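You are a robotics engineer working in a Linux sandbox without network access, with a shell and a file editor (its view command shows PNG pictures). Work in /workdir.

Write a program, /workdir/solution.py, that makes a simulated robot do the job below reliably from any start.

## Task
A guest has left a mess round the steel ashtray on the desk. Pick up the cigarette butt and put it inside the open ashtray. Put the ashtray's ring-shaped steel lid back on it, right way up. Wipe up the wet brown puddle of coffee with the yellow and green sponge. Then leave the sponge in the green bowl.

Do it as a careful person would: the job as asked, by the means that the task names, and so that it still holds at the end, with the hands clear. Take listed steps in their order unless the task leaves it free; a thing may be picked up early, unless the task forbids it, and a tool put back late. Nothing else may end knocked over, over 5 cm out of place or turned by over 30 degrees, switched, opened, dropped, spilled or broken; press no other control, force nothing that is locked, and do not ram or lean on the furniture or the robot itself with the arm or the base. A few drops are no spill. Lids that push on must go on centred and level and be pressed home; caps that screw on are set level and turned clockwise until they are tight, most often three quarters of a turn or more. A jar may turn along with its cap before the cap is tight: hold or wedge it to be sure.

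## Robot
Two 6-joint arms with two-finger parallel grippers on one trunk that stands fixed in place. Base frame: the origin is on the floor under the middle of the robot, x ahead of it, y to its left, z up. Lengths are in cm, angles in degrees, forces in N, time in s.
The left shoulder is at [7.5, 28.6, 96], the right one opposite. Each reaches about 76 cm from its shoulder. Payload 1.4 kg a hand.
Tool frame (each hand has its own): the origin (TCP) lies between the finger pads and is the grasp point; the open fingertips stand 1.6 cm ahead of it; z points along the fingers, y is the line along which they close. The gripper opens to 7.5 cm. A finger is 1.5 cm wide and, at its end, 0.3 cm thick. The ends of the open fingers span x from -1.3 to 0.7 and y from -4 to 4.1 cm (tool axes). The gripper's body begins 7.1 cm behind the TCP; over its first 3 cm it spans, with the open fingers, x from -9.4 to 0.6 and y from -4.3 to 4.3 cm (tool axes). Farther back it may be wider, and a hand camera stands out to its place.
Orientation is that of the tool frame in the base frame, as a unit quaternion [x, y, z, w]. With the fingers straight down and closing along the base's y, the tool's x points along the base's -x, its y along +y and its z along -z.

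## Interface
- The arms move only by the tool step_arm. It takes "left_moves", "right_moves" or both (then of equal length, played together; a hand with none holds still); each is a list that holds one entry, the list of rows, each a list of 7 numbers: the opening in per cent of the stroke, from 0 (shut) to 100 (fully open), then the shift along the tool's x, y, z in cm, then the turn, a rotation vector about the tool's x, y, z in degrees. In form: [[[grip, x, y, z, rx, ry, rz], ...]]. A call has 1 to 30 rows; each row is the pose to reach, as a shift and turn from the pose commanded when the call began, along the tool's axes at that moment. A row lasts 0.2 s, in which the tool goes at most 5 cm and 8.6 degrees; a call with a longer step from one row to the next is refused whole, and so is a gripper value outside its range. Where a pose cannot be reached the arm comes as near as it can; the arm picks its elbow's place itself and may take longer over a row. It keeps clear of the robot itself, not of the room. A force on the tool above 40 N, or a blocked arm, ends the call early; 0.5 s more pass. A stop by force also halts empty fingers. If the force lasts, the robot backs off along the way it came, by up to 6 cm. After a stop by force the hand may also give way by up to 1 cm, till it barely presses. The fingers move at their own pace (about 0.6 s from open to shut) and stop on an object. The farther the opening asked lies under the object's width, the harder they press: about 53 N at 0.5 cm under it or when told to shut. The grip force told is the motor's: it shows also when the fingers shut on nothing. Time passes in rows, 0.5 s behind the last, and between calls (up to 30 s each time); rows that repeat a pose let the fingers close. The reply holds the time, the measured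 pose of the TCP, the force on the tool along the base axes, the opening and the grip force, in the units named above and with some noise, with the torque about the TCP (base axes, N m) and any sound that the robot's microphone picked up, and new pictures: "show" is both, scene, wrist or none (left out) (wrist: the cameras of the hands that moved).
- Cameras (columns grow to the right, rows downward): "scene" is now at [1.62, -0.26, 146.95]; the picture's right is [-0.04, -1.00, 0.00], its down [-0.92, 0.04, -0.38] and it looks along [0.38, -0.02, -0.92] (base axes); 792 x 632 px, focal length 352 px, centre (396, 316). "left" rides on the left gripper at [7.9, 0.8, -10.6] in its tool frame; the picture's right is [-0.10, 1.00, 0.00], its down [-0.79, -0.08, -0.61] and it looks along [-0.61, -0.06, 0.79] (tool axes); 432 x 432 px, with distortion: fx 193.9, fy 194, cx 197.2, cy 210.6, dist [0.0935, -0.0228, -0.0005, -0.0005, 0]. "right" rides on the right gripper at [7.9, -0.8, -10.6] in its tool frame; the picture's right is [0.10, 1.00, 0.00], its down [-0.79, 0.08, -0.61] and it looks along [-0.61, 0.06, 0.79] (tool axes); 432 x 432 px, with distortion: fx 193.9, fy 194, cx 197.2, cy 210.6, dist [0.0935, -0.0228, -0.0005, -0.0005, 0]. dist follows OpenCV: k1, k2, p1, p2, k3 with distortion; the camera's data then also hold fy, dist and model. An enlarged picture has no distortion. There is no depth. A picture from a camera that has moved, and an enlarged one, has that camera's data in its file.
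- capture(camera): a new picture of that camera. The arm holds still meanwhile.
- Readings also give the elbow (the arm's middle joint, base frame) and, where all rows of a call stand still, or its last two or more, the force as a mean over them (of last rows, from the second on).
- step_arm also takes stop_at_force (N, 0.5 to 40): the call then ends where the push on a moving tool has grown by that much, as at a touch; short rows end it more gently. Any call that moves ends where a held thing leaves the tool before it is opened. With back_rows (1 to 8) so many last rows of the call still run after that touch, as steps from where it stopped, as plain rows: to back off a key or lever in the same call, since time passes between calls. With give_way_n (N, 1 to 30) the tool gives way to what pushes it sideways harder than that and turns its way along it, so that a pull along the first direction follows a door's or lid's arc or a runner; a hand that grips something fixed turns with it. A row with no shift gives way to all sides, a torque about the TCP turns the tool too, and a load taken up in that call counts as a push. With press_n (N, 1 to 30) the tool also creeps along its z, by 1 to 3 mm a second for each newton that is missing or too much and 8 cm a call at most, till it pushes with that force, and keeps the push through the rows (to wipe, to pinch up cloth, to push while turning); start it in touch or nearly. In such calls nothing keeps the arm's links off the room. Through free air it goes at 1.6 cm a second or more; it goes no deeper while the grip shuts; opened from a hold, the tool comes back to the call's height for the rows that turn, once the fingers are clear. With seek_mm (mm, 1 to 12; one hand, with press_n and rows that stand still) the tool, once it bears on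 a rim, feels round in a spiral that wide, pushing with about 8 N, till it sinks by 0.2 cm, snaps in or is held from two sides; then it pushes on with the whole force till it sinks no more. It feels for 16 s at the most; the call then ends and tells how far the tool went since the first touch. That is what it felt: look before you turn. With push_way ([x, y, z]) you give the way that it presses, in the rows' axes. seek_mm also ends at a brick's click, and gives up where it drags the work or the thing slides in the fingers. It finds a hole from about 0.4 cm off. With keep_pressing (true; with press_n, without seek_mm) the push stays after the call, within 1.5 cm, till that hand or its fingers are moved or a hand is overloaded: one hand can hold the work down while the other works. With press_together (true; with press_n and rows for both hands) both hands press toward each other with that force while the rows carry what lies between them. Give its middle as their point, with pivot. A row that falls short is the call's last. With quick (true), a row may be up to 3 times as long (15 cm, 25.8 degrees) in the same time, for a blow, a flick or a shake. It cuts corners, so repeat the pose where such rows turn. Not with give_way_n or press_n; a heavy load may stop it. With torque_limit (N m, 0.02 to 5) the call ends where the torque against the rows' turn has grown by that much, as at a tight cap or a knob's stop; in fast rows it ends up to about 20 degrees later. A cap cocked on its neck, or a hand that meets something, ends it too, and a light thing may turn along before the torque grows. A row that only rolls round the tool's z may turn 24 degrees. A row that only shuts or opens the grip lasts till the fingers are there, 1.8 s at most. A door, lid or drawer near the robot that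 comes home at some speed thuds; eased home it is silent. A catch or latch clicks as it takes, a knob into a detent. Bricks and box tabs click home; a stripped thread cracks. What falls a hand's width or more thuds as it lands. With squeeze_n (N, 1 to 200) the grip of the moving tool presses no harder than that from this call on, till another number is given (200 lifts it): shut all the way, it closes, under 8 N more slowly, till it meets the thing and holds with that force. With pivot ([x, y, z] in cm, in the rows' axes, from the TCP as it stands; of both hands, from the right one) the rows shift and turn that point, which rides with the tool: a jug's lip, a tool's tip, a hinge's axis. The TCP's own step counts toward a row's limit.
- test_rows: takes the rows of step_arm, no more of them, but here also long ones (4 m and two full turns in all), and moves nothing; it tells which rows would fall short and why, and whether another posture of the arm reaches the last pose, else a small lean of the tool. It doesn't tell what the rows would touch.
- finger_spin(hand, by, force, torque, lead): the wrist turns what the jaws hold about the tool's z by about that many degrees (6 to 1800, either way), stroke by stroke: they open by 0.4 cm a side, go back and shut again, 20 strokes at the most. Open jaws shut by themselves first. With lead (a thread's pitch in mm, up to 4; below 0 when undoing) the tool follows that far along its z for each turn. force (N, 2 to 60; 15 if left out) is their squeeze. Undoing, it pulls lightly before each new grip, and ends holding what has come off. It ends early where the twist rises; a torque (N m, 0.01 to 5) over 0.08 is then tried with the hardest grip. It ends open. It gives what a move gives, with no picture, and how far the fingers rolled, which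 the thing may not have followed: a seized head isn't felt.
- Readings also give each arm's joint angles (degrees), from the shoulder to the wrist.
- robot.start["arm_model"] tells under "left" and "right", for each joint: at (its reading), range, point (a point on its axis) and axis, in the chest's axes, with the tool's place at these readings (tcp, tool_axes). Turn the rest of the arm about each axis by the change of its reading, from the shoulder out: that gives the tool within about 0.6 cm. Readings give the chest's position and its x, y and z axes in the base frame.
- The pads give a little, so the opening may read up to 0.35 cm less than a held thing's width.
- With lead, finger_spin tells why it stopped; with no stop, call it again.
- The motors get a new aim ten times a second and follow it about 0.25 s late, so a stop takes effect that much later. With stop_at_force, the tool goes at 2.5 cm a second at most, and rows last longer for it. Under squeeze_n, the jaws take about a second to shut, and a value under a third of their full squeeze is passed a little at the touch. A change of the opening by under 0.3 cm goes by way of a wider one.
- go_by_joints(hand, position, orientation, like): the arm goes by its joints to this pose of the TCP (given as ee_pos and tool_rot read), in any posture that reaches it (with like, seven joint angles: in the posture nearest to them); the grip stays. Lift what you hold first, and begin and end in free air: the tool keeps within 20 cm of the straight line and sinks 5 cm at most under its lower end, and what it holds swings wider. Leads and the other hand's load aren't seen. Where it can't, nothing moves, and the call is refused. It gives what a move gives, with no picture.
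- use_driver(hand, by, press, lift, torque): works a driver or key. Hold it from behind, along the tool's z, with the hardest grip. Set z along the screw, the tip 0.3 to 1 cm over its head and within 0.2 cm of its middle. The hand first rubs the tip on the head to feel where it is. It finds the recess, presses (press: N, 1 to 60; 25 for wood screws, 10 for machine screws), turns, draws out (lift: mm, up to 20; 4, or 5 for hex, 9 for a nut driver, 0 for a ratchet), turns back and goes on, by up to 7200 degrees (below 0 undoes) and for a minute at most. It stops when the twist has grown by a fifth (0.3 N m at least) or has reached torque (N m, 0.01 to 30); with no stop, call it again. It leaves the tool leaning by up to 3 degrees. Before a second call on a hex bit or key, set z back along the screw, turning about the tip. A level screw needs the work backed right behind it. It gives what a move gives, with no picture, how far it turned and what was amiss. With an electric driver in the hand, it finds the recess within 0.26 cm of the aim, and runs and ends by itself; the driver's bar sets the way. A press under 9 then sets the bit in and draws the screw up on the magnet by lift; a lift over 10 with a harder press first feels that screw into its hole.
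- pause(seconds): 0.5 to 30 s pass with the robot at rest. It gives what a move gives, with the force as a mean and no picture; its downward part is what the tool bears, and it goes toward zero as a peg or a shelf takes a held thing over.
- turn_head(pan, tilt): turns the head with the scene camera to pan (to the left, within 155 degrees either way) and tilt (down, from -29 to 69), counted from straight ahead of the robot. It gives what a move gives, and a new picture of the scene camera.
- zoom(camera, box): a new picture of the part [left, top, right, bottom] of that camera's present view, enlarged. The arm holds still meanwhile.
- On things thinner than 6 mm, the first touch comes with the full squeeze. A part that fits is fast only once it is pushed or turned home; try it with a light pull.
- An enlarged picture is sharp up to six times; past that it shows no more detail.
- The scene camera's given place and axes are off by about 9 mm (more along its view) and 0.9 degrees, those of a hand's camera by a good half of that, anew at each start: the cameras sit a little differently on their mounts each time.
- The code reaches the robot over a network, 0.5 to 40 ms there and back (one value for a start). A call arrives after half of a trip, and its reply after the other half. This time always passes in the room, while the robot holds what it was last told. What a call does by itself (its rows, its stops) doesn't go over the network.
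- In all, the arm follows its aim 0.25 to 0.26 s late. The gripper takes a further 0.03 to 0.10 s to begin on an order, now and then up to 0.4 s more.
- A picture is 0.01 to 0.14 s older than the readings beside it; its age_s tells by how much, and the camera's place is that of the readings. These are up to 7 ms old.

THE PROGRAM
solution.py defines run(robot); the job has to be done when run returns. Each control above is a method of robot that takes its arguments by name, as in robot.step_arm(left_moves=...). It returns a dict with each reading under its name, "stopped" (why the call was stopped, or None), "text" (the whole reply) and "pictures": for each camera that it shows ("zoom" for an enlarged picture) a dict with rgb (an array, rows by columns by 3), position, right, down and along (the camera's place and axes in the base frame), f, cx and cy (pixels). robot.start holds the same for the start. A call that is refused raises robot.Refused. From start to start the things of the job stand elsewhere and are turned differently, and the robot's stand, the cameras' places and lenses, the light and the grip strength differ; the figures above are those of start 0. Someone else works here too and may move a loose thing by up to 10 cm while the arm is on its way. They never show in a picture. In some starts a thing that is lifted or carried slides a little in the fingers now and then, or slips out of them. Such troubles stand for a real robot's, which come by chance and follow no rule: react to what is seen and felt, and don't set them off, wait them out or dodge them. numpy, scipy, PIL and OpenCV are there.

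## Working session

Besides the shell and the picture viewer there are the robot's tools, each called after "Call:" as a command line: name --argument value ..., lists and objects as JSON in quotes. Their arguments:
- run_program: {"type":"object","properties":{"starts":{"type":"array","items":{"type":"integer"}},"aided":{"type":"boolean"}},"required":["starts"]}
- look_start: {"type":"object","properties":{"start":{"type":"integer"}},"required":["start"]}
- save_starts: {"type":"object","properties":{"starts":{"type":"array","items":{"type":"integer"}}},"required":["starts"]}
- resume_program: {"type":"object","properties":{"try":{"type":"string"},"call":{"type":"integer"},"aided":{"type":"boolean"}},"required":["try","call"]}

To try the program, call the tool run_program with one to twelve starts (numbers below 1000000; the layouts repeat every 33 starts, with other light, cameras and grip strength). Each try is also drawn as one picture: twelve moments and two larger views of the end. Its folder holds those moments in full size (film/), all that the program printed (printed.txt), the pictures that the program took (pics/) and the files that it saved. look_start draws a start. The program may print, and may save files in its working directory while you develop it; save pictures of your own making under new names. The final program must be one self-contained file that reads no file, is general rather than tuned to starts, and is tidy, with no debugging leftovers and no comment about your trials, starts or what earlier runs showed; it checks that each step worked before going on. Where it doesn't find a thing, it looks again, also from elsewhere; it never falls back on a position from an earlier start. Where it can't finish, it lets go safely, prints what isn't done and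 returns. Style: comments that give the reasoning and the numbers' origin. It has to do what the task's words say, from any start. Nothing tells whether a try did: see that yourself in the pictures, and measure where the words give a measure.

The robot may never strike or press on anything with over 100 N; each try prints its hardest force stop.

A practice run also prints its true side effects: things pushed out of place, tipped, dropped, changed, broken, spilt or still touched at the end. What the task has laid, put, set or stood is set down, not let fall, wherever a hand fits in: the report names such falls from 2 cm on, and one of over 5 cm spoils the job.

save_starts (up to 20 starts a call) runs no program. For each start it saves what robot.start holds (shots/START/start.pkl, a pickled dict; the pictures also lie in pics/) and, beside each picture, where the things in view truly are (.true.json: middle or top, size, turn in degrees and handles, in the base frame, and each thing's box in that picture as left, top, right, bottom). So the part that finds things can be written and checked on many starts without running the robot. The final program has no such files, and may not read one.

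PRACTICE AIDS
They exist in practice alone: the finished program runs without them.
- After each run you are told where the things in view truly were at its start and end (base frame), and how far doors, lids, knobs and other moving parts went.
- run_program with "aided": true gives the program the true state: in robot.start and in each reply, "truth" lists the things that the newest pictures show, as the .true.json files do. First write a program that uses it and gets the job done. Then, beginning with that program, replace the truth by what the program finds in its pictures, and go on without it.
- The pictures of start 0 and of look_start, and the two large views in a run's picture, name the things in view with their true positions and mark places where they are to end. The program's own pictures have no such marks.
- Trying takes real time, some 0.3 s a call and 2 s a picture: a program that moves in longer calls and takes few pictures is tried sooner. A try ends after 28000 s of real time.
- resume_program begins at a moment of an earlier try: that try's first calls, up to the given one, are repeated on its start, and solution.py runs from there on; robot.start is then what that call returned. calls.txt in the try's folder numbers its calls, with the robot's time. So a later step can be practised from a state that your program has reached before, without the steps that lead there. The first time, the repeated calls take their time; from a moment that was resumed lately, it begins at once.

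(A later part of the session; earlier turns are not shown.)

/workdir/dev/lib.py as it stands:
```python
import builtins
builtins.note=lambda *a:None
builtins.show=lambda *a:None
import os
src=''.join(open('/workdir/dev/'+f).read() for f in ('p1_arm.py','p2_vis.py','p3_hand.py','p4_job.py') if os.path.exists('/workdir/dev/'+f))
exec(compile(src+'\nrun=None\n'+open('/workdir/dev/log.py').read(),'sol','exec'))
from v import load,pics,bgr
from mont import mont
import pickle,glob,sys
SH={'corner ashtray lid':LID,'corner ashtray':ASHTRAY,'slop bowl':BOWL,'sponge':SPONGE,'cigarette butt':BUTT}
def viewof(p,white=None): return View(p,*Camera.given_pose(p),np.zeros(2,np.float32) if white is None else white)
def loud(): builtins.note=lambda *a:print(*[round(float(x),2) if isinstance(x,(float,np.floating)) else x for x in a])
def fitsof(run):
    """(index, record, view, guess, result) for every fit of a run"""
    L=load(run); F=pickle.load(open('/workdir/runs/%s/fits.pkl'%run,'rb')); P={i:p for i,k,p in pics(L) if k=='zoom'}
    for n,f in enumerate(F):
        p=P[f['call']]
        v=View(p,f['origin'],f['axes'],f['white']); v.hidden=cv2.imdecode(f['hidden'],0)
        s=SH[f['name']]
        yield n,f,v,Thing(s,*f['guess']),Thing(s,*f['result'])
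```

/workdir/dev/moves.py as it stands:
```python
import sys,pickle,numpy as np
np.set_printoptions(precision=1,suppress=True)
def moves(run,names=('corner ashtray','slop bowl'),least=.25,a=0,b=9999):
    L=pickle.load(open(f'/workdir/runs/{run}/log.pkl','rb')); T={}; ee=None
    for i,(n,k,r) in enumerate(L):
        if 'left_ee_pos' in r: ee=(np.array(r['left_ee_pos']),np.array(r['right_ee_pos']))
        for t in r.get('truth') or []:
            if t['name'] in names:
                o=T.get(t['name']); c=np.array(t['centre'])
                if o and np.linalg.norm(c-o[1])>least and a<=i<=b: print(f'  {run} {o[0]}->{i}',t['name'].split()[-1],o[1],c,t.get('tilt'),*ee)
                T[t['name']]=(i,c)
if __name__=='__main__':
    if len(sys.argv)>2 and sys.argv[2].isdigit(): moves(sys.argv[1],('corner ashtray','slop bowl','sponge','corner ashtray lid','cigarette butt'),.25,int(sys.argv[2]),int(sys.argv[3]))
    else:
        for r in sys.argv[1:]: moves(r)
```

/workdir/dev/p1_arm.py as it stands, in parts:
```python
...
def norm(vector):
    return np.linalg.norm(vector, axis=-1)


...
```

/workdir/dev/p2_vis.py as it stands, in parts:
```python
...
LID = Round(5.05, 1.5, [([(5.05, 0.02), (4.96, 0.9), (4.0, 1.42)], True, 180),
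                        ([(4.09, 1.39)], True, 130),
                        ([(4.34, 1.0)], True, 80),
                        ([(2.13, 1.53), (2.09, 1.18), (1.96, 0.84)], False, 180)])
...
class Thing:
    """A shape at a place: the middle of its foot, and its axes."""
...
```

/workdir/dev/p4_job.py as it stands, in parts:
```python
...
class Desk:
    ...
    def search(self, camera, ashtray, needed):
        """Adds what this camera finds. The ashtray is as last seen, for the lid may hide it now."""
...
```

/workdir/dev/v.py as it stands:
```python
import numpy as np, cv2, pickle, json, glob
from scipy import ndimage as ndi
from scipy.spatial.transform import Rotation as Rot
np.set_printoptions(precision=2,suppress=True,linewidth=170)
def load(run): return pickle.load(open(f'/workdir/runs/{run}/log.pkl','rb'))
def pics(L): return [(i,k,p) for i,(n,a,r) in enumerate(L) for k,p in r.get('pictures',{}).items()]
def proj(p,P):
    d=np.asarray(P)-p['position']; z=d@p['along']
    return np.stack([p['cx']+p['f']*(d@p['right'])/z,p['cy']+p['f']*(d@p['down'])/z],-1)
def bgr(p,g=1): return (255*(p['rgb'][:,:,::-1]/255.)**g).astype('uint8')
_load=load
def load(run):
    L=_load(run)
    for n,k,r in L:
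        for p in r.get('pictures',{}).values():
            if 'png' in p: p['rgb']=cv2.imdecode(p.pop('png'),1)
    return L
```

```bash
cd /workdir/dev; cat > tr.py <<'E'
import sys,pickle,numpy as np
np.set_printoptions(precision=1,suppress=True,linewidth=200)
run,a,b,h,name=sys.argv[1],int(sys.argv[2]),int(sys.argv[3]),sys.argv[4],sys.argv[5]
L=pickle.load(open(f'/workdir/runs/{run}/log.pkl','rb'))
for i in range(a,b+1):
    n,k,r=L[i]
    t=[(t['centre'],t.get('tilt')) for t in r.get('truth') or [] if t['name'].endswith(name)]
    rows=k.get(h+'_moves',[[]])[0]
    print(i,n[:4],len(rows),np.array(rows[-1][1:4]) if rows else '',r.get('t'),*[np.array(r[h+x]) for x in ('_ee_pos','_force','_joint angles') if h+x in r],*t)
E
python3 tr.py 020_start36 99 124 right lid; python3 tr.py 020_start36 55 58 right butt;  python3 tr.py 020_start40 80 90 right lid
```

```text
99 step 6 [-2.4  0.  -2.3] 123.3 [ 42.5 -15.2  79.7] [ 1.   0.4 -3.3] [ 21.   22.7   0.  127.5  -4.4  87.2  -2. ] ([41.8, -13.0, 77.5], 1)
100 zoom 0  None ([41.8, -13.0, 77.5], 1)
101 step 5 [-1.7  0.  -2.8] 125.3 [ 42.3 -15.3  82.9] [ 0.5 -0.5 -3.6] [ 21.1  17.5   0.  125.2   3.7  87.2  -2. ] ([41.6, -13.1, 80.6], 2)
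102 step 20 [-16.  -17.1   9.5] 129.9 [ 66.4 -23.   84.9] [-10.1  -1.2  -2.8] [ 6.4 65.3  0.  37.8 43.5 88.6 -2.3] ([63.8, -19.9, 80.2], 6)
103 zoom 0  None ([63.8, -19.9, 80.2], 6)
104 zoom 0  None ([64.6, -19.8, 81.5], 4)
105 step 12 [ 0.3 -1.8  1.4] 134.1 [ 67.3 -24.6  83.2] [ 5.4  0.7 -0.1] [ 5.2 68.2  0.  36.1 41.7 89.5 -4.4] ([65.9, -21.4, 80.7], 1)
106 zoom 0  None ([65.9, -21.4, 80.7], 1)
107 zoom 0  None ([65.9, -21.4, 80.7], 1)
108 zoom 0  None ([65.9, -21.4, 80.7], 1)
109 step 12 [1.3 0.2 2.8] 138.0 [ 68.1 -24.7  81.5] [-2.  -0.4  1.6] [ 5.2 70.6  0.  35.6 38.6 89.9 -4.4] ([66.7, -21.5, 79.1], 0)
110 zoom 0  None ([66.7, -21.5, 79.1], 0)
111 zoom 0  None ([66.7, -21.5, 79.1], 0)
112 step 3 [0.8 0.2 0.4] 139.8 [ 68.2 -24.5  81.4] [-15.   -1.4   1.9] [ 5.3 70.8  0.  35.4 38.4 89.8 -4.4] ([66.8, -21.4, 79.1], 1)
113 step 3 [0.7 0.1 0.3] 141.0 [ 68.4 -24.5  81.4] [10.1  1.7  5.5] [ 5.2 71.9  0.  33.5 39.1 89.6 -4.4] ([66.9, -21.4, 79.1], 1)
114 step 3 [0.7 0.  0.3] 142.1 [ 68.4 -24.5  81.3] [-5.  -0.7  4.6] [ 5.3 71.6  0.  34.2 38.8 89.7 -4.3] ([66.9, -21.4, 79.1], 1)
115 step 3 [ 0.7 -0.   0.2] 143.2 [ 68.4 -24.4  81.3] [-6.4 -1.1  4.5] [ 5.3 71.8  0.  33.7 39.  89.8 -4.3] ([66.9, -21.4, 79.1], 1)
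116 step 3 [ 0.6 -0.2  0.2] 144.4 [ 68.3 -24.6  81.2] [-0.3  0.3  6.9] [ 5.2 71.7  0.  34.2 38.8 89.8 -4.3] ([66.9, -21.4, 79.1], 1)
117 step 3 [0.5 0.2 0.2] 145.5 [ 68.3 -24.6  81.2] [0.9 0.1 5.4] [ 5.2 71.8  0.  34.  38.9 89.8 -4.3] ([66.9, -21.4, 79.1], 2)
118 step 3 [0.5 0.  0.2] 146.7 [ 68.3 -24.5  81.1] [5.5 0.6 7. ] [ 5.3 71.9  0.  34.1 38.9 89.8 -4.3] ([66.9, -21.4, 79.0], 3)
119 step 3 [ 0.4 -0.1  0.1] 147.8 [ 68.2 -24.6  80.9] [ 0.7 -0.4  5.9] [ 5.2 71.5  0.  34.9 38.6 89.8 -4.3] ([66.9, -21.4, 79.0], 4)
120 zoom 0  None ([66.9, -21.4, 79.0], 4)
121 step 3 [ 0.2  0.3 -0.1] 149.4 [ 67.9 -24.5  80.6] [7.9 0.4 7.4] [ 5.4 71.8  0.  35.  39.1 90.1 -4.2] ([66.6, -21.5, 78.8], 10)
122 step 4 [-2.9 -0.2 -3.3] 150.8 [ 67.  -24.7  81. ] [ 7.5  0.1 -0.6] [ 5.5 70.8  0.  35.4 41.5 90.6 -4.4] ([65.7, -21.7, 78.9], 8)
123 step 3 [-2.1  0.2  0.9] 151.9 [ 67.8 -24.3  81.1] [-2.  -0.7  0.7] [ 5.5 70.8  0.  35.8 38.9 90.  -4.4] ([66.5, -21.4, 79.0], 10)
124 step 3 [ 0.3 -0.3  0.3] 153.0 [ 67.8 -24.5  80.9] [-16.   -0.4  -0.4] [ 5.3 70.8  0.  36.3 38.6 89.7 -4.4] ([66.5, -21.4, 78.9], 10)
55 step 8 [0. 0. 0.] 62.8 [ 49.1 -21.2  76.6] [-2.8 -0.5  3.1] [ 8.2 56.8  0.  69.8 52.7 89.3 33.5] ([49.1, -21.7, 75.4], 2)
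56 step 8 [-0.4  0.5 -7.7] 64.9 [ 49.  -21.2  82.4] [ 0.3 -0.6 -2.5] [ 8.1 52.6  0.  64.3 63.4 89.2 33.5] ([48.9, -21.7, 81.0], 2)
57 step 12 [-14.    7.5   1. ] 67.9 [ 64.6 -20.6  82. ] [-9.4 -1.5 -1.2] [ 9.2 67.8  0.  37.7 45.8 90.1  0.3] ([64.1, -21.1, 79.6], 25)
58 zoom 0  None ([64.1, -21.1, 79.6], 25)
80 zoom 0  None ([57.6, -12.1, 82.5], 0)
81 zoom 0  None ([57.6, -12.1, 82.5], 0)
82 step 11 [ 1.2 -0.   3.2] 101.6 [ 58.7 -15.2  80.5] [-7.4 -1.9  0.1] [16.2 57.4  0.  60.1 37.9 90.8 -3.3] ([57.9, -12.3, 79.0], 1)
83 zoom 0  None ([57.9, -12.3, 79.0], 1)
84 zoom 0  None ([57.9, -12.3, 79.0], 1)
85 step 3 [-1.  -0.2 -0.8] 103.5 [ 59.1 -15.1  80.8] [ 6.5  1.5 -1.9] [16.3 57.3  0.  60.1 37.  91.  -3.3] ([58.3, -12.2, 79.1], 0)
86 step 3 [ 0.4 -0.1 -0.1] 104.7 [ 59.  -15.3  80.7] [-0.3  0.1 -1. ] [16.1 57.2  0.  60.3 37.2 90.9 -3.3] ([58.2, -12.3, 79.1], 0)
87 zoom 0  None ([58.2, -12.3, 79.1], 0)
88 step 10 [1.2 0.4 2.1] 107.6 [ 59.  -15.2  80.5] [-7.  -1.8  3.9] [16.1 57.2  0.  60.8 36.5 90.7 -3.4] ([58.2, -12.3, 79.1], 1)
89 step 11 [ 0.2 -0.1  0.5] 110.4 [ 59.  -15.1  80.3] [-5.9 -1.7  5.2] [16.1 57.4  0.  60.8 36.2 90.6 -3.4] ([58.2, -12.3, 79.0], 2)
90 step 6 [0. 0. 0.] 112.3 [ 59.3 -15.1  79.7] [-1.7 -0.6  2.3] [16.1 58.3  0.  60.9 34.8 90.6 -3.4] ([58.3, -12.3, 78.8], 6)
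```

```bash
cd /workdir/dev; cat > b6.py <<'E'
import sys,pickle,os,numpy as np
from scipy.spatial.transform import Rotation
np.set_printoptions(precision=2,suppress=True,linewidth=200)
rows=[]
for run in sorted(os.listdir('../runs')):
    if run[:3] not in sys.argv[1:]: continue
    L=pickle.load(open(f'/workdir/runs/{run}/log.pkl','rb')); last=L[0][2]; m={}
    for h in ('left','right'):
        m[h]=Rotation.from_quat(last[h+'_tool_rot']).inv().apply(np.array(last['pictures'][h]['position'])-last[h+'_ee_pos'])
    for i,(n,k,r) in enumerate(L):
        if 'left_ee_pos' in r: last=r
        if n=='zoom' and k['camera']!='scene':
            h=k['camera']; d=np.array(r['pictures']['zoom']['position'])-last[h+'_ee_pos']-Rotation.from_quat(last[h+'_tool_rot']).apply(m[h])
            rows.append((np.linalg.norm(d),last[h+'_joint angles'][3]+13.76))
            if np.linalg.norm(d)>.25: print(run,i,h,d,last[h+'_joint angles'],last[h+'_force'])
R=np.array(rows)
for a,b in ((40,50),(50,55),(55,60),(60,65),(65,70),(70,80),(80,160)):
    s=R[(R[:,1]>a)&(R[:,1]<=b),0]
    if len(s): print(a,b,len(s),np.percentile(s,[50,90,100]))
E
python3 b6.py 018 020; sed -n '102,104p' ../runs/020_start36/calls.txt | cut -c1-300; python3 - <<'E'
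import pickle
L=pickle.load(open('/workdir/runs/020_start36/log.pkl','rb'))
print(L[102][2]['text'][-900:]); print(L[103][2]['text'][:400], L[103][2]['pictures']['zoom'].get('age_s'))
import numpy as np
print(np.round(L[102][1]['right_moves'][0],1)[:,1:])
E
```

```text
40 50 8 [0.05 0.06 0.07]
50 55 16 [0.05 0.1  0.13]
55 60 5 [0.05 0.08 0.09]
60 65 18 [0.05 0.09 0.1 ]
65 70 28 [0.06 0.08 0.1 ]
70 80 78 [0.05 0.09 0.11]
80 160 321 [0.06 0.1  0.17]
102 129.9 s step_arm
103 129.9 s zoom
104 130.3 s zoom
t: 129.9
left_ee_pos: [20.81, 40.5, 98.14]
left_tool_rot: [-0.301, 0.953, -0.001, 0.001]
left_force: [-0.9, -0.3, 0.7]
left_mean force: [0.07, -0.36, -0.19]
left_ft_torque: [0.03, 0.01, 0.02]
left_width: 7.51
left_finger_force: 0.0
left_joint angles: [-35.5, -10.3, 0.0, 113.6, 76.6, 89.8, -0.3]
left_elbow: [3.88, 28.43, 122.19]
right_ee_pos: [66.36, -23.0, 84.86]
right_tool_rot: [-0.076, 0.955, 0.022, 0.287]
right_force: [-10.1, -1.2, -2.8]
right_mean force: [-13.61, -0.91, -1.11]
right_ft_torque: [-0.01, -0.02, 0.03]
right_width: 3.24
right_finger_force: 45.0
right_joint angles: [6.4, 65.3, 0.0, 37.8, 43.5, 88.6, -2.3]
right_elbow: [31.7, -27.04, 106.94]
right joints allow a turn about the tool's z of: [120.0, -110.0]
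chest position: [-0.02, 0.0, 96.01]
chest axes: [[1.0, 0.0, 0.0], [0.0, 1.0, 0.0], [0.0, 0.0, 1.0]]
head pan, tilt: [0.0, 55.1]
2.38 times; it has an f, cx and cy of its own 0.04
[[  0.2  -0.7   0.9   0.3   1.6   0.4]
 [ -0.5  -1.4   1.2   0.7   1.5   0.9]
 [ -1.3  -2.2   1.7   1.1   1.5   1.5]
 [ -2.1  -3.    2.1   1.6   1.5   2. ]
 [ -3.1  -4.    2.6   2.1   1.5   2.7]
 [ -4.2  -5.    3.2   2.7   1.4   3.4]
 [ -5.3  -6.3   3.8   3.8   1.4   4.2]
 [ -6.5  -7.5   4.4   4.4   1.4   5. ]
 [ -7.8  -8.7   5.1   5.1   1.4   5.8]
 [ -9.   -9.9   5.7   5.8   1.3   7. ]
 [-10.2 -11.1   6.4   6.5   1.3   7.8]
 [-11.4 -12.3   7.    7.1   1.3   8.6]
 [-12.4 -13.3   7.5   7.7   1.2   9.3]
 [-13.4 -14.3   8.    8.3   1.2  10. ]
 [-14.2 -15.1   8.5   8.7   1.2  10.5]
 [-15.  -15.9   8.9   9.2   1.2  11.1]
 [-15.7 -16.6   9.3   9.6   1.2  11.5]
 [-16.  -17.1   9.5   9.9   1.2  12. ]
 [-16.  -17.1   9.5   9.9   1.2  12. ]
 [-16.  -17.1   9.5   9.9   1.2  12. ]]
```

```bash
cd /workdir/dev; cat > b7.py <<'E'
import sys,pickle,os,numpy as np
np.set_printoptions(precision=1,suppress=True,linewidth=200)
for run in sorted(os.listdir('../runs')):
    if run[:3] not in sys.argv[1:]: continue
    L=pickle.load(open(f'/workdir/runs/{run}/log.pkl','rb'))
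    def T(i):
        t=[t['centre'] for t in L[i][2].get('truth') or [] if t['name']=='corner ashtray lid']; return np.array(t[0]) if t else None
    for i,(n,k,r) in enumerate(L[:-5]):
        if n=='step_arm' and 'right_moves' in k and 3<r['right_width']<3.6 and r['right_finger_force']>20 and L[i+1][0]==L[i+2][0]=='zoom' and L[i-1][0]=='step_arm' and len(k['right_moves'][0])>9 and L[i+3][0]=='step_arm' and T(i) is not None and T(i+2) is not None:
            o=lambda j:T(j)-L[j][2]['right_ee_pos']
            print(run,i,len(k['right_moves'][0]),'elbow %.0f'%(r['right_joint angles'][3]+13.76),'drift',T(i+2)-T(i),'z off before/at/next %.1f %.1f %.1f'%(o(i-1)[2],o(i)[2],o(i+3)[2]),np.array(r['right_mean force']))
E
python3 b7.py 011 012 014 018 020
```

```text
011_start0 95 14 elbow 89 drift [0. 0. 0.] z off before/at/next -1.2 -1.3 -1.2 [-7.5 -1.5 -0.4]
011_start1 70 15 elbow 102 drift [0. 0. 0.] z off before/at/next -0.6 -0.6 -0.6 [-6.8 -0.2 -0.4]
011_start12 78 16 elbow 81 drift [0. 0. 0.] z off before/at/next -1.8 -1.8 -1.8 [-9.  -1.2 -0.5]
011_start3 96 19 elbow 79 drift [0. 0. 0.] z off before/at/next -2.7 -2.7 -2.8 [-10.9  -0.7  -0.5]
011_start5 85 12 elbow 81 drift [0. 0. 0.] z off before/at/next -0.5 -0.6 -0.6 [-9.8 -1.9 -0.3]
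011_start6 70 16 elbow 92 drift [0. 0. 0.] z off before/at/next -0.6 -0.7 -0.7 [-7.8 -0.5 -0.4]
012_start10 84 18 elbow 85 drift [0. 0. 0.] z off before/at/next -1.1 -1.0 -1.0 [-5.6 -1.4 -0.2]
012_start11 96 20 elbow 87 drift [0. 0. 0.] z off before/at/next -1.3 -0.9 -0.9 [-5.5 -1.  -0.4]
012_start2 77 19 elbow 95 drift [0. 0. 0.] z off before/at/next -1.0 -0.9 -1.1 [-8.8 -0.3 -0.7]
012_start7 83 13 elbow 82 drift [0. 0. 0.] z off before/at/next -1.6 -1.7 -1.7 [-7.4 -2.1 -0.6]
012_start8 76 14 elbow 63 drift [0. 0. 0.] z off before/at/next -0.9 -0.8 -0.9 [-10.2  -1.3  -0.6]
012_start9 156 18 elbow 92 drift [0. 0. 0.] z off before/at/next -2.2 -2.0 -2.0 [-5.2 -1.1 -0. ]
014_start11 229 19 elbow 72 drift [0. 0. 0.] z off before/at/next -0.5 -0.5 -0.6 [-10.4  -2.8  -0.5]
014_start13 88 17 elbow 70 drift [0. 0. 0.] z off before/at/next -0.5 -0.5 -0.6 [-9.  -3.1 -0.2]
014_start14 92 13 elbow 74 drift [0. 0. 0.] z off before/at/next -0.9 -0.9 -0.8 [-9.6 -3.2 -0.5]
014_start15 71 16 elbow 76 drift [0. 0. 0.] z off before/at/next -0.6 -0.5 -0.5 [-8.9 -2.2 -0.4]
014_start4 68 18 elbow 83 drift [0. 0. 0.] z off before/at/next -2.2 -2.2 -2.1 [-5.9 -2.8  0.1]
014_start9 286 12 elbow 105 drift [0. 0. 0.] z off before/at/next -1.9 -1.7 -1.7 [ 5.8  2.9 -1.1]
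018_start11 72 20 elbow 89 drift [0. 0. 0.] z off before/at/next -1.2 -0.6 -0.8 [-5.1 -1.6 -1.3]
018_start11 182 10 elbow 90 drift [0. 0. 0.] z off before/at/next -0.8 -0.2 -0.1 [ 6.7  2.8 -1.2]
018_start13 73 19 elbow 76 drift [0. 0. 0.] z off before/at/next -0.3 -0.3 -0.4 [-8.8 -2.9 -0.1]
018_start16 71 13 elbow 83 drift [0. 0. 0.] z off before/at/next -0.9 -1.4 -1.4 [-8.9 -1.7 -1.1]
018_start17 84 12 elbow 103 drift [0. 0. 0.] z off before/at/next -0.7 -0.7 -0.8 [-5.7 -0.7 -0.1]
018_start18 70 13 elbow 87 drift [0. 0. 0.] z off before/at/next -1.1 -1.2 -1.2 [-6.6 -0.1 -0.8]
018_start19 73 15 elbow 71 drift [0. 0. 0.] z off before/at/next -0.9 -0.9 -1.0 [-10.   -2.8  -0.7]
018_start9 78 19 elbow 72 drift [0. 0. 0.] z off before/at/next -2.2 -1.9 -1.9 [-9.5 -2.3 -0.8]
020_start33 84 14 elbow 87 drift [0. 0. 0.] z off before/at/next -1.3 -1.2 -1.3 [-7.4 -1.4 -0.7]
020_start34 70 15 elbow 106 drift [0. 0. 0.] z off before/at/next -0.6 -0.5 -0.6 [-5.8 -0.8 -0. ]
020_start35 79 19 elbow 95 drift [0. 0. 0.] z off before/at/next -1.0 -1.0 -1.0 [-7.2 -0.2 -0.7]
020_start36 102 20 elbow 52 drift [0.8 0.1 1.3] z off before/at/next -2.3 -4.7 -2.5 [-13.6  -0.9  -1.1]
020_start36 217 18 elbow 50 drift [0.7 0.  1.2] z off before/at/next -2.4 -5.2 -2.6 [-16.7  -2.4  -1.6]
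020_start36 301 19 elbow 52 drift [0.9 0.1 1.5] z off before/at/next -2.3 -3.6 -2.6 [-7.2 -1.3 -0.4]
020_start36 385 19 elbow 54 drift [0.6 0.1 1. ] z off before/at/next -2.7 -4.3 -3.0 [-15.9  -1.7  -1.5]
020_start37 75 18 elbow 70 drift [0. 0. 0.] z off before/at/next -1.9 -1.8 -1.9 [-10.4  -5.1  -0.8]
020_start38 76 15 elbow 64 drift [0. 0. 0.] z off before/at/next -0.6 -0.6 -0.5 [-0.8 -0.1  0.4]
020_start39 73 16 elbow 95 drift [0. 0. 0.] z off before/at/next -0.7 -0.6 -0.6 [-6.8 -0.4 -0.3]
020_start40 75 15 elbow 74 drift [0. 0. 0.] z off before/at/next -1.5 -1.5 -1.5 [-8.6 -2.5 -0.9]
020_start40 130 20 elbow 77 drift [0. 0. 0.] z off before/at/next -1.1 -1.1 -1.1 [-9.2 -3.1 -0.2]
020_start41 72 14 elbow 62 drift [0. 0. 0.] z off before/at/next -0.8 -0.9 -1.0 [-8.  -1.6 -0.5]
020_start43 72 19 elbow 82 drift [0. 0. 0.] z off before/at/next -1.0 -0.9 -0.9 [-7.9 -1.8 -0.7]
020_start44 74 20 elbow 87 drift [0. 0. 0.] z off before/at/next -1.1 -0.7 -0.8 [-5.8 -1.4 -0.9]
020_start47 78 13 elbow 76 drift [0. 0. 0.] z off before/at/next -0.8 -0.8 -0.9 [-8.7 -2.6 -0.6]
```

```bash
cd /workdir/dev; cat > b8.py <<'E'
from lib import *
import re
np.set_printoptions(precision=2,suppress=True,linewidth=200)
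out=[]
for run in sorted(os.listdir('../runs')):
    if run[:3] not in sys.argv[1:]: continue
    N=open('../runs/%s/notes.txt'%run).read(); F=pickle.load(open('../runs/%s/fits.pkl'%run,'rb'))
    for m in re.finditer(r'shift \[(.*?)\].*\n(\d+) lid off .*\n(\d+) take',N,re.M):
        rest=N[m.end():]; nxt=re.search(r'^(\d+) (down.*\n.*|STOP|TROUBLE)',rest,re.M)
        part=rest[:nxt.start()]
        if not nxt[2].startswith('down'): continue
        z0=float(m[1].split()[2]); z1=float(re.findall(r'shift \[(.*?)\]',part)[-1].split()[2])
        fs=re.findall(r'fit (\d+) lid head.*\n\d+ offset \[(.*?)\]',part)
        if not fs: continue
        f=F[int(fs[-1][0])]; off=np.array(fs[-1][1].split(),float)
        if f['truth']['tilt']>3: continue
        ta=np.array(F[int(re.findall(r'fit (\d+) ashtray',part)[-1])]['truth']['centre']); tl=np.array(f['truth']['centre'])
        c=Thing(LID,*f['result']).crown; ray=c-f['origin']; ray/=ray[2]; u=-ray[:2]/norm(ray[:2])
        zg=f['guess'][0][2]; zt=tl[2]-.75; zf=c[2]-1.5; zp=zg+z1-z0
        e=lambda z:((off+ray*(z-zg))-(tl-ta))[:2]@u
        row=[zg-zt,zf-zt,zp-zt,e(zg),e(zf),e(zp),e((zg+zf+zp)/3),e((zf+zp)/2),e((zg+zf)/2),e(zt),np.cross(u,(off-(tl-ta))[:2])]
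        out.append(row); print(run,np.array(row))
out=np.array(out); print(out.mean(0)); print(out.std(0)); print(abs(out).max(0))
E
python3 b8.py 011 012 014 018 020 2>/dev/null
```

```text
011_start0 [ 0.18 -0.27 -0.06 -0.04  0.3   0.14  0.14  0.22  0.13  0.1   0.06]
011_start1 [ 0.07 -0.15 -0.08 -0.1   0.06  0.01 -0.01  0.03 -0.02 -0.05  0.08]
011_start12 [-0.1  -0.29  0.21  0.24  0.41 -0.03  0.21  0.19  0.33  0.16  0.12]
011_start3 [-0.17 -0.29  0.03  0.15  0.26 -0.04  0.12  0.11  0.21 -0.02  0.06]
011_start5 [ 0.13 -0.25  0.16 -0.02  0.31 -0.05  0.08  0.13  0.14  0.09  0.06]
011_start6 [-0.13 -0.4  -0.06  0.19  0.39  0.13  0.24  0.26  0.29  0.09  0.02]
012_start10 [ 0.22 -0.02 -0.07 -0.13  0.06  0.1   0.01  0.08 -0.04  0.05  0.07]
012_start11 [ 0.33 -0.01 -0.43 -0.12  0.13  0.43  0.15  0.28  0.    0.12  0.08]
012_start2 [ 0.26 -0.08 -0.05 -0.08  0.2   0.18  0.1   0.19  0.06  0.13 -0.  ]
012_start7 [ 0.   -0.1   0.12  0.07  0.15 -0.03  0.06  0.06  0.11  0.07  0.12]
012_start8 [ 0.02 -0.38 -0.02  0.05  0.37  0.08  0.17  0.23  0.21  0.06  0.12]
012_start9 [-0.13 -0.21 -0.26  0.16  0.23  0.27  0.22  0.25  0.19  0.04  0.03]
014_start13 [-0.11 -0.42  0.05  0.15  0.42  0.02  0.2   0.22  0.28  0.06 -0.03]
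014_start14 [-0.07 -0.34  0.05  0.07  0.29 -0.02  0.11  0.14  0.18  0.02 -0.02]
014_start15 [ 0.05 -0.31 -0.07  0.2   0.46  0.28  0.31  0.37  0.33  0.23  0.08]
014_start4 [-0.16 -0.31 -0.04  0.08  0.21 -0.02  0.09  0.09  0.14 -0.06  0.07]
014_start9 [-0.01 -0.12 -0.08  0.08  0.16  0.13  0.12  0.15  0.12  0.08  0.07]
018_start13 [-0.05 -0.41  0.12  0.08  0.38 -0.06  0.14  0.16  0.23  0.04 -0.03]
018_start16 [-0.13 -0.54 -0.03  0.18  0.49  0.1   0.26  0.3   0.34  0.08  0.06]
018_start17 [-0.06 -0.33  0.01  0.03  0.22 -0.02  0.08  0.1   0.13 -0.01 -0.02]
018_start18 [ 0.16 -0.11  0.11  0.06  0.26  0.1   0.14  0.18  0.16  0.18  0.02]
018_start19 [-0.08 -0.4   0.07  0.1   0.35 -0.02  0.14  0.16  0.22  0.03  0.06]
018_start9 [-0.02 -0.17 -0.01  0.06  0.2   0.05  0.1   0.12  0.13  0.04  0.06]
020_start33 [-0.13 -0.3  -0.02  0.16  0.29  0.07  0.17  0.18  0.22  0.06  0.06]
020_start34 [-0.05 -0.26 -0.17  0.05  0.21  0.14  0.13  0.17  0.13  0.01 -0.04]
020_start35 [-0.15 -0.36 -0.02  0.32  0.5   0.22  0.35  0.36  0.41  0.2   0.02]
020_start36 [ 0.24 -0.1  -0.32 -0.2   0.11  0.32  0.08  0.21 -0.04  0.02  0.11]
020_start36 [ 0.3  -0.1  -0.47 -0.18  0.19  0.52  0.18  0.36  0.    0.1   0.01]
020_start36 [-0.22 -0.36 -0.19  0.3   0.43  0.28  0.34  0.35  0.37  0.09  0.06]
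020_start37 [-0.09 -0.35  0.04  0.1   0.32 -0.01  0.14  0.15  0.21  0.02  0.02]
020_start38 [-0.14 -0.47  0.    0.2   0.47  0.08  0.25  0.27  0.33  0.08  0.04]
020_start39 [ 0.14 -0.03  0.08  0.11  0.23  0.15  0.16  0.19  0.17  0.21  0.1 ]
020_start40 [ 0.55 -0.05  0.09 -0.39  0.1  -0.02 -0.1   0.04 -0.15  0.06  0.01]
020_start40 [-0.14 -0.45  0.14  0.14  0.39 -0.09  0.14  0.15  0.26  0.02 -0.02]
020_start41 [ 0.35  0.14 -0.03 -0.16  0.01  0.15  0.    0.08 -0.07  0.12  0.07]
020_start43 [ 0.16  0.08 -0.05 -0.04  0.03  0.13  0.04  0.08 -0.    0.09  0.02]
020_start44 [ 0.29  0.02 -0.28  0.02  0.22  0.44  0.23  0.33  0.12  0.24  0.04]
020_start47 [ 0.02 -0.14  0.15  0.12  0.26  0.02  0.13  0.14  0.19  0.14 -0.02]
[ 0.04 -0.23 -0.04  0.05  0.27  0.11  0.14  0.19  0.16  0.08  0.04]
[0.18 0.16 0.15 0.15 0.13 0.15 0.09 0.09 0.13 0.07 0.05]
[0.55 0.54 0.47 0.39 0.5  0.52 0.35 0.37 0.41 0.24 0.12]
```

```bash
cd /workdir/dev; awk '$1>=94 && $1<=178' ../runs/020_start38/notes.txt | grep -v 'lower\|butt?\|tip\|fit' | cut -c1-130 | head -60; python3 moves.py 018_start9 018_start13 018_start16 018_start17 018_start18 018_start19 020_start33 020_start34 020_start47
```

```text
96 lid on? [0.   0.   2.55] 0.0
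101    puddle? [65.85 55.39 75.  ] 23.96 0.18 0.23
101    puddle? [53.25  3.75 75.  ] 39.57 0.73 0.48
102 cost 0.7
102 plan sponge left 46 [-14.86  21.12 154.8  -38.33  19.8  -20.35]
107 mount left [-1.    0.17  0.52 -0.13  0.03  0.32] [ 0.2  -0.34 -0.28 -0.08 -0.11 -0.02  0.23  0.47]
109 sight [40.79 24.28 73.93] shift [ 1.88 -1.74 -1.07] sag [-0.14 -3.7   0.  ]
109 TROUBLE a thing seems to have been moved
118 cost 0.7
118 plan sponge left 46 [-14.89  21.12 154.77 -38.28  19.87 -20.43]
120 sight [40.75 24.34 73.96] shift [ 1.84 -1.67 -1.04] sag [ 0.22 -3.83  0.  ]
122 sight [40.67 24.22 73.96] shift [ 1.76 -1.8  -1.04] sag [-0.26 -3.42  0.02]
129 sight [40.68 24.24 73.91] shift [ 1.73 -1.78 -1.09] sag [-0.26 -3.42  0.02]
129 sponge off [ 0.2  -0.11 -1.28]
130 STOP stopped in row 2 (left hand): the held thing left the tool; the commanded pose is now the  3.97 8.5 [-1.11  0.24  2.39]
131 take 3.69 [39.92 24.14 76.75] [-0.52 -0.14  1.72]
132 cost 0.0
135    puddle? [55.73  0.78 73.91] 30.74 0.75 0.57
135 sight [55.73  0.78 73.91] shift [ 2.48 -2.96 -1.09] sag [-0.26 -3.42  0.02]
135 cost 0.0
145   stroke 0.94 [ 0.67 -0.89  0.02] [-5.4  0.   3. ]
146   stroke 0.85 [ 0.85 -0.59  0.23] [-1.4  2.6  2.7]
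147   stroke 1.21 [ 0.91 -0.93 -0.11] [-7.3  1.8  2.8]
148   stroke 0.81 [ 0.75 -0.88  0.26] [-0.9  2.7  3.4]
149   stroke 1.1 [ 0.7  -0.73  0.03] [-7.3  1.5  3.4]
150   stroke 1.12 [ 0.94 -0.52  0.19] [-4.   6.2  3.9]
151   stroke 1.41 [ 0.94 -0.87 -0.08] [-7.4  0.5  2.5]
152   stroke 0.95 [ 0.66 -0.91  0.21] [-2.3  4.3  3.7]
153 cost 0.0
163   stroke 1.03 [ 0.58 -0.94  0.  ] [-8.   1.5  4.3]
164   stroke 0.83 [ 0.81 -0.69  0.22] [-3.6  5.1  4.1]
165   stroke 1.41 [ 0.9  -1.18 -0.09] [ 2.8 -3.2 -0.2]
166   stroke 0.83 [ 0.68 -1.05  0.18] [-4.4  5.9  4.2]
167   stroke 1.04 [ 0.71 -0.64  0.07] [-1.9 -0.9  2. ]
168   stroke 0.9 [ 0.83 -0.64  0.18] [-6.2  7.9  4.1]
169   stroke 1.55 [ 0.77 -1.19 -0.1 ] [-0.5 -3.5  1.6]
170   stroke 0.74 [ 0.42 -1.17  0.19] [-4.9  6.   4. ]
175 film [-0.63  0.03  0.74  0.95] [-1.69 -1.02  1.17  1.53]
  020_start34 44->45 ashtray [ 48.1 -20.4  76.7] [ 48.1 -20.1  76.7] 0 [20.6 40.6 98. ] [ 48.5 -20.6  77. ]
```

```bash
cd /workdir/dev; cat > b9.py <<'E'
from lib import *
import re
np.set_printoptions(precision=1,suppress=True,linewidth=200)
ims=[]
for run in sorted(os.listdir('../runs')):
    if run[:3] not in sys.argv[1:]: continue
    N=open('../runs/%s/notes.txt'%run).read()
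    a=re.findall(r'shift \[(.*?)\].*\n\d+ sponge off',N)[-1]
    m=re.search(r'(\d+) +puddle\? \[.*?\] (\S+) .*\n\d+ sight .* shift \[(.*?)\]',N)
    h=[x for x in re.findall(r'puddle\? \[.*?\] (\S+) (\S+)',N) if float(x[1])>.3][0][0]
    st=np.array([s.split() for s in re.findall(r'stroke \S+ \[(.*?)\]',N)],float)
    if not m: print(run,'none'); continue
    print(run,h,m[2],np.array(m[3].split(),float)-np.array(a.split(),float),'stroke off',st.mean(0),abs(st).max(0))
    if run[-2:] in ('38','37','47','19'):
        L=pickle.load(open('../runs/%s/log.pkl'%run,'rb')); ims.append(cv2.imdecode(L[int(m[1])][2]['pictures']['zoom']['png'],1)[:,:,::-1])
cv2.imwrite('a.png',cv2.resize(np.hstack(ims),None,fx=.7,fy=.7))
E
python3 b9.py 018 020
```

```text
018_start11 40.05 40.15 [1.1 0.3 0. ] stroke off [ 1.4 -0.5  0.2] [2.  1.7 0.4]
018_start13 39.88 45.83 [ 0.5 -1.2  0. ] stroke off [ 1.4 -0.7  0. ] [1.7 1.9 0.1]
018_start16 39.3 43.05 [-0.2 -0.4  0. ] stroke off [ 1.2 -0.7  0.1] [1.6 1.3 0.3]
018_start17 39.61 41.66 [ 1.4 -1.6  0. ] stroke off [ 1.4 -0.6  0.1] [1.8 1.6 0.2]
018_start18 40.33 44.78 [ 0.4 -0.2  0. ] stroke off [ 1.3 -0.9  0.3] [2.  1.9 0.5]
018_start19 40.47 45.58 [0.4 0.  0. ] stroke off [ 1.5 -0.5  0.5] [2.1 1.4 0.6]
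018_start9 39.82 54.38 [ 3.  -2.2  0. ] stroke off [ 1.3 -0.2  1.6] [1.8 1.1 1.7]
020_start33 40.02 40.42 [0.  0.4 0. ] stroke off [ 1.2 -1.4 -0.2] [1.8 2.6 0.4]
020_start34 40.23 48.34 [-0.2  0.1  0. ] stroke off [ 1.2 -0.7  0.8] [1.6 1.2 0.8]
020_start35 40.43 43.47 [-0.4 -0.1  0. ] stroke off [ 0.9 -0.9 -0.2] [1.5 1.7 0.3]
020_start36 39.34 45.22 [ 2.5 -1.1  0. ] stroke off [ 1.4  0.3 -0. ] [2.  0.6 0.2]
020_start37 39.87 42.85 [ 1.1 -2.   0. ] stroke off [ 1.4 -0.8 -0. ] [1.8 2.1 0.2]
020_start38 39.57 30.74 [ 0.8 -1.2  0. ] stroke off [ 0.8 -0.9  0.1] [0.9 1.2 0.3]
020_start39 39.68 44.39 [-1.1  0.6  0. ] stroke off [ 1.1 -0.4 -0.1] [1.6 1.4 0.3]
020_start40 41.56 46.45 [ 1.2 -0.7  0. ] stroke off [ 1.2 -0.4  0.2] [1.8 1.4 0.4]
020_start41 39.86 44.53 [ 0.5 -0.9  0. ] stroke off [ 0.9 -0.8  0.1] [1.2 1.5 0.2]
020_start43 40.57 44.52 [ 1.6 -0.9  0. ] stroke off [ 1.1 -0.9  0.1] [1.5 1.2 0.2]
020_start44 39.47 42.18 [ 1.3 -0.2  0. ] stroke off [ 1.4 -0.1  0.3] [1.8 0.9 0.3]
020_start47 41.13 42.16 [ 0.5 -0.1  0. ] stroke off [ 1.2 -0.6  0.1] [1.7 1.5 0.2]
```

View /workdir/dev/a.png

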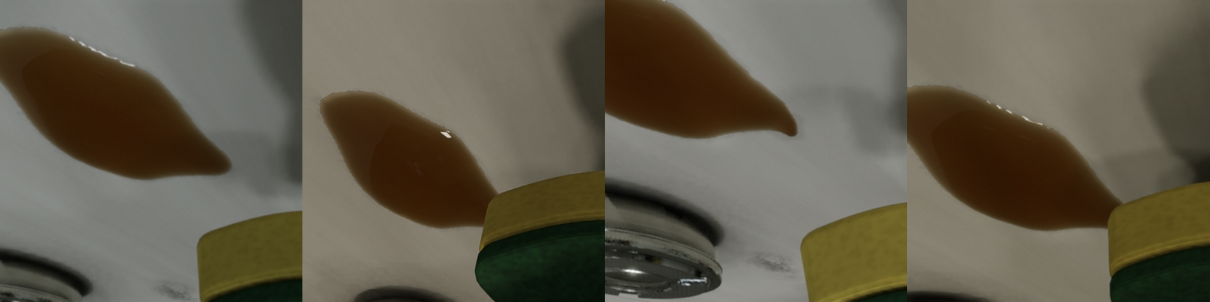

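```bash
cd /workdir/dev; cat > b10.py <<'E'
from lib import *
import re
np.set_printoptions(precision=1,suppress=True,linewidth=200)
for run in sorted(os.listdir('../runs')):
    if run[:3] not in sys.argv[1:]: continue
    N=open('../runs/%s/notes.txt'%run).read(); L=pickle.load(open('../runs/%s/log.pkl'%run,'rb'))
    V=lambda s:np.array(s.replace(',',' ').split(),float)
    a=V(re.findall(r'shift \[(.*?)\].*\n\d+ sponge off',N)[-1])
    m=re.search(r'(\d+) +puddle\? \[.*?\] (\S+) .*\n\d+ sight .* shift \[(.*?)\]',N)
    d=V(m[3])-a if m else np.zeros(3)
    p=V([x for x in re.findall(r'puddle\? \[(.*?)\] \S+ (\S+)',N) if float(x[1])>.3][0][0])
    st=re.findall(r'(\d+) +stroke \S+ \[(.*?)\]',N)[:8]
    T=[[t['centre'] for t in L[int(c)][2]['truth'] if t['name']=='sponge'] for c,_ in st]
    if not all(T): print(run,'no truth'); continue
    pre=N[:N.index('plan sponge')]
    e=[[V(x[2])-V(x[0]) for x in re.findall(k+r' head \[(.*?)\].* s (\S+) true \[(.*?)\]',pre) if float(x[1])>.62][-1] for k in ('ashtray','sponge')]
    tot=np.mean(T,axis=0)[0]-np.mean(e,axis=0)-p
    err=tot-np.mean([V(s) for _,s in st],axis=0)
    if norm(d)>2.5: err=err+d
    print(run,'total',tot[:2],'with aim',err[:2],'without',(err-d)[:2],'elbow %.0f'%min(L[int(c)][2]['left_joint angles'][3]+13.8 for c,_ in st),'puddle',p[:2])
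E
python3 b10.py 018 020
```

```text
018_start11 total [1.7 0.7] with aim [0.5 1. ] without [-0.6  0.7] elbow 102 puddle [53.8 10.2]
018_start13 total [ 1.8 -1.6] with aim [ 0.4 -0.9] without [-0.1  0.3] elbow 82 puddle [49.  7.]
018_start16 total [ 1.2 -1.3] with aim [-0.2 -0.7] without [-0.1 -0.3] elbow 93 puddle [53.2  6.5]
018_start17 total [ 3.  -2.1] with aim [ 1.5 -1.4] without [0.1 0.2] elbow 95 puddle [54. -0.]
018_start18 total [ 1.7 -1.5] with aim [ 0.2 -0.5] without [-0.2 -0.3] elbow 85 puddle [53.4  0.2]
018_start19 total [ 2.  -0.5] with aim [0.7 0. ] without [ 0.3 -0. ] elbow 123 puddle [49.8  9.1]
018_start9 total [1.6 0.7] with aim [ 3.4 -1.4] without [0.4 0.8] elbow 99 puddle [60.3  4.2]
020_start33 total [ 0.3 -2.4] with aim [-0.8 -0.9] without [-0.8 -1.3] elbow 69 puddle [49.9  6.2]
020_start34 total [ 1.2 -1.1] with aim [-0.  -0.4] without [ 0.2 -0.5] elbow 111 puddle [51.   1.2]
020_start35 total [ 0.3 -1.7] with aim [-0.9 -0.7] without [-0.5 -0.6] elbow 81 puddle [50.3  1.4]
020_start36 total [-0.7  0.4] with aim [ 0.6 -0.8] without [-1.8  0.3] elbow 127 puddle [51.2 -8.4]
020_start37 total [ 2.2 -1.5] with aim [ 1.1 -0.9] without [-0.   1.1] elbow 98 puddle [48.6 11.8]
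020_start38 total [ 1.6 -1.8] with aim [ 0.8 -1. ] without [0.1 0.2] elbow 94 puddle [53.2  3.8]
020_start39 total [0.2 1. ] with aim [-0.8  1.3] without [0.3 0.7] elbow 78 puddle [47.5  4.4]
020_start40 total [ 1.7 -0.8] with aim [ 0.9 -0.6] without [-0.3  0.1] elbow 115 puddle [54.6 11.1]
020_start41 total [ 1.8 -1.8] with aim [ 0.8 -1. ] without [ 0.3 -0.1] elbow 47 puddle [53.3  1.3]
020_start43 total [ 3.1 -1.8] with aim [ 1.8 -0.9] without [ 0.2 -0. ] elbow 110 puddle [50.7  8. ]
020_start44 total [ 2.5 -0.2] with aim [1. 0.] without [-0.3  0.2] elbow 100 puddle [53.2 10.9]
020_start47 total [ 1.6 -0.3] with aim [0.7 0.2] without [0.1 0.3] elbow 101 puddle [49.9  7.7]
```

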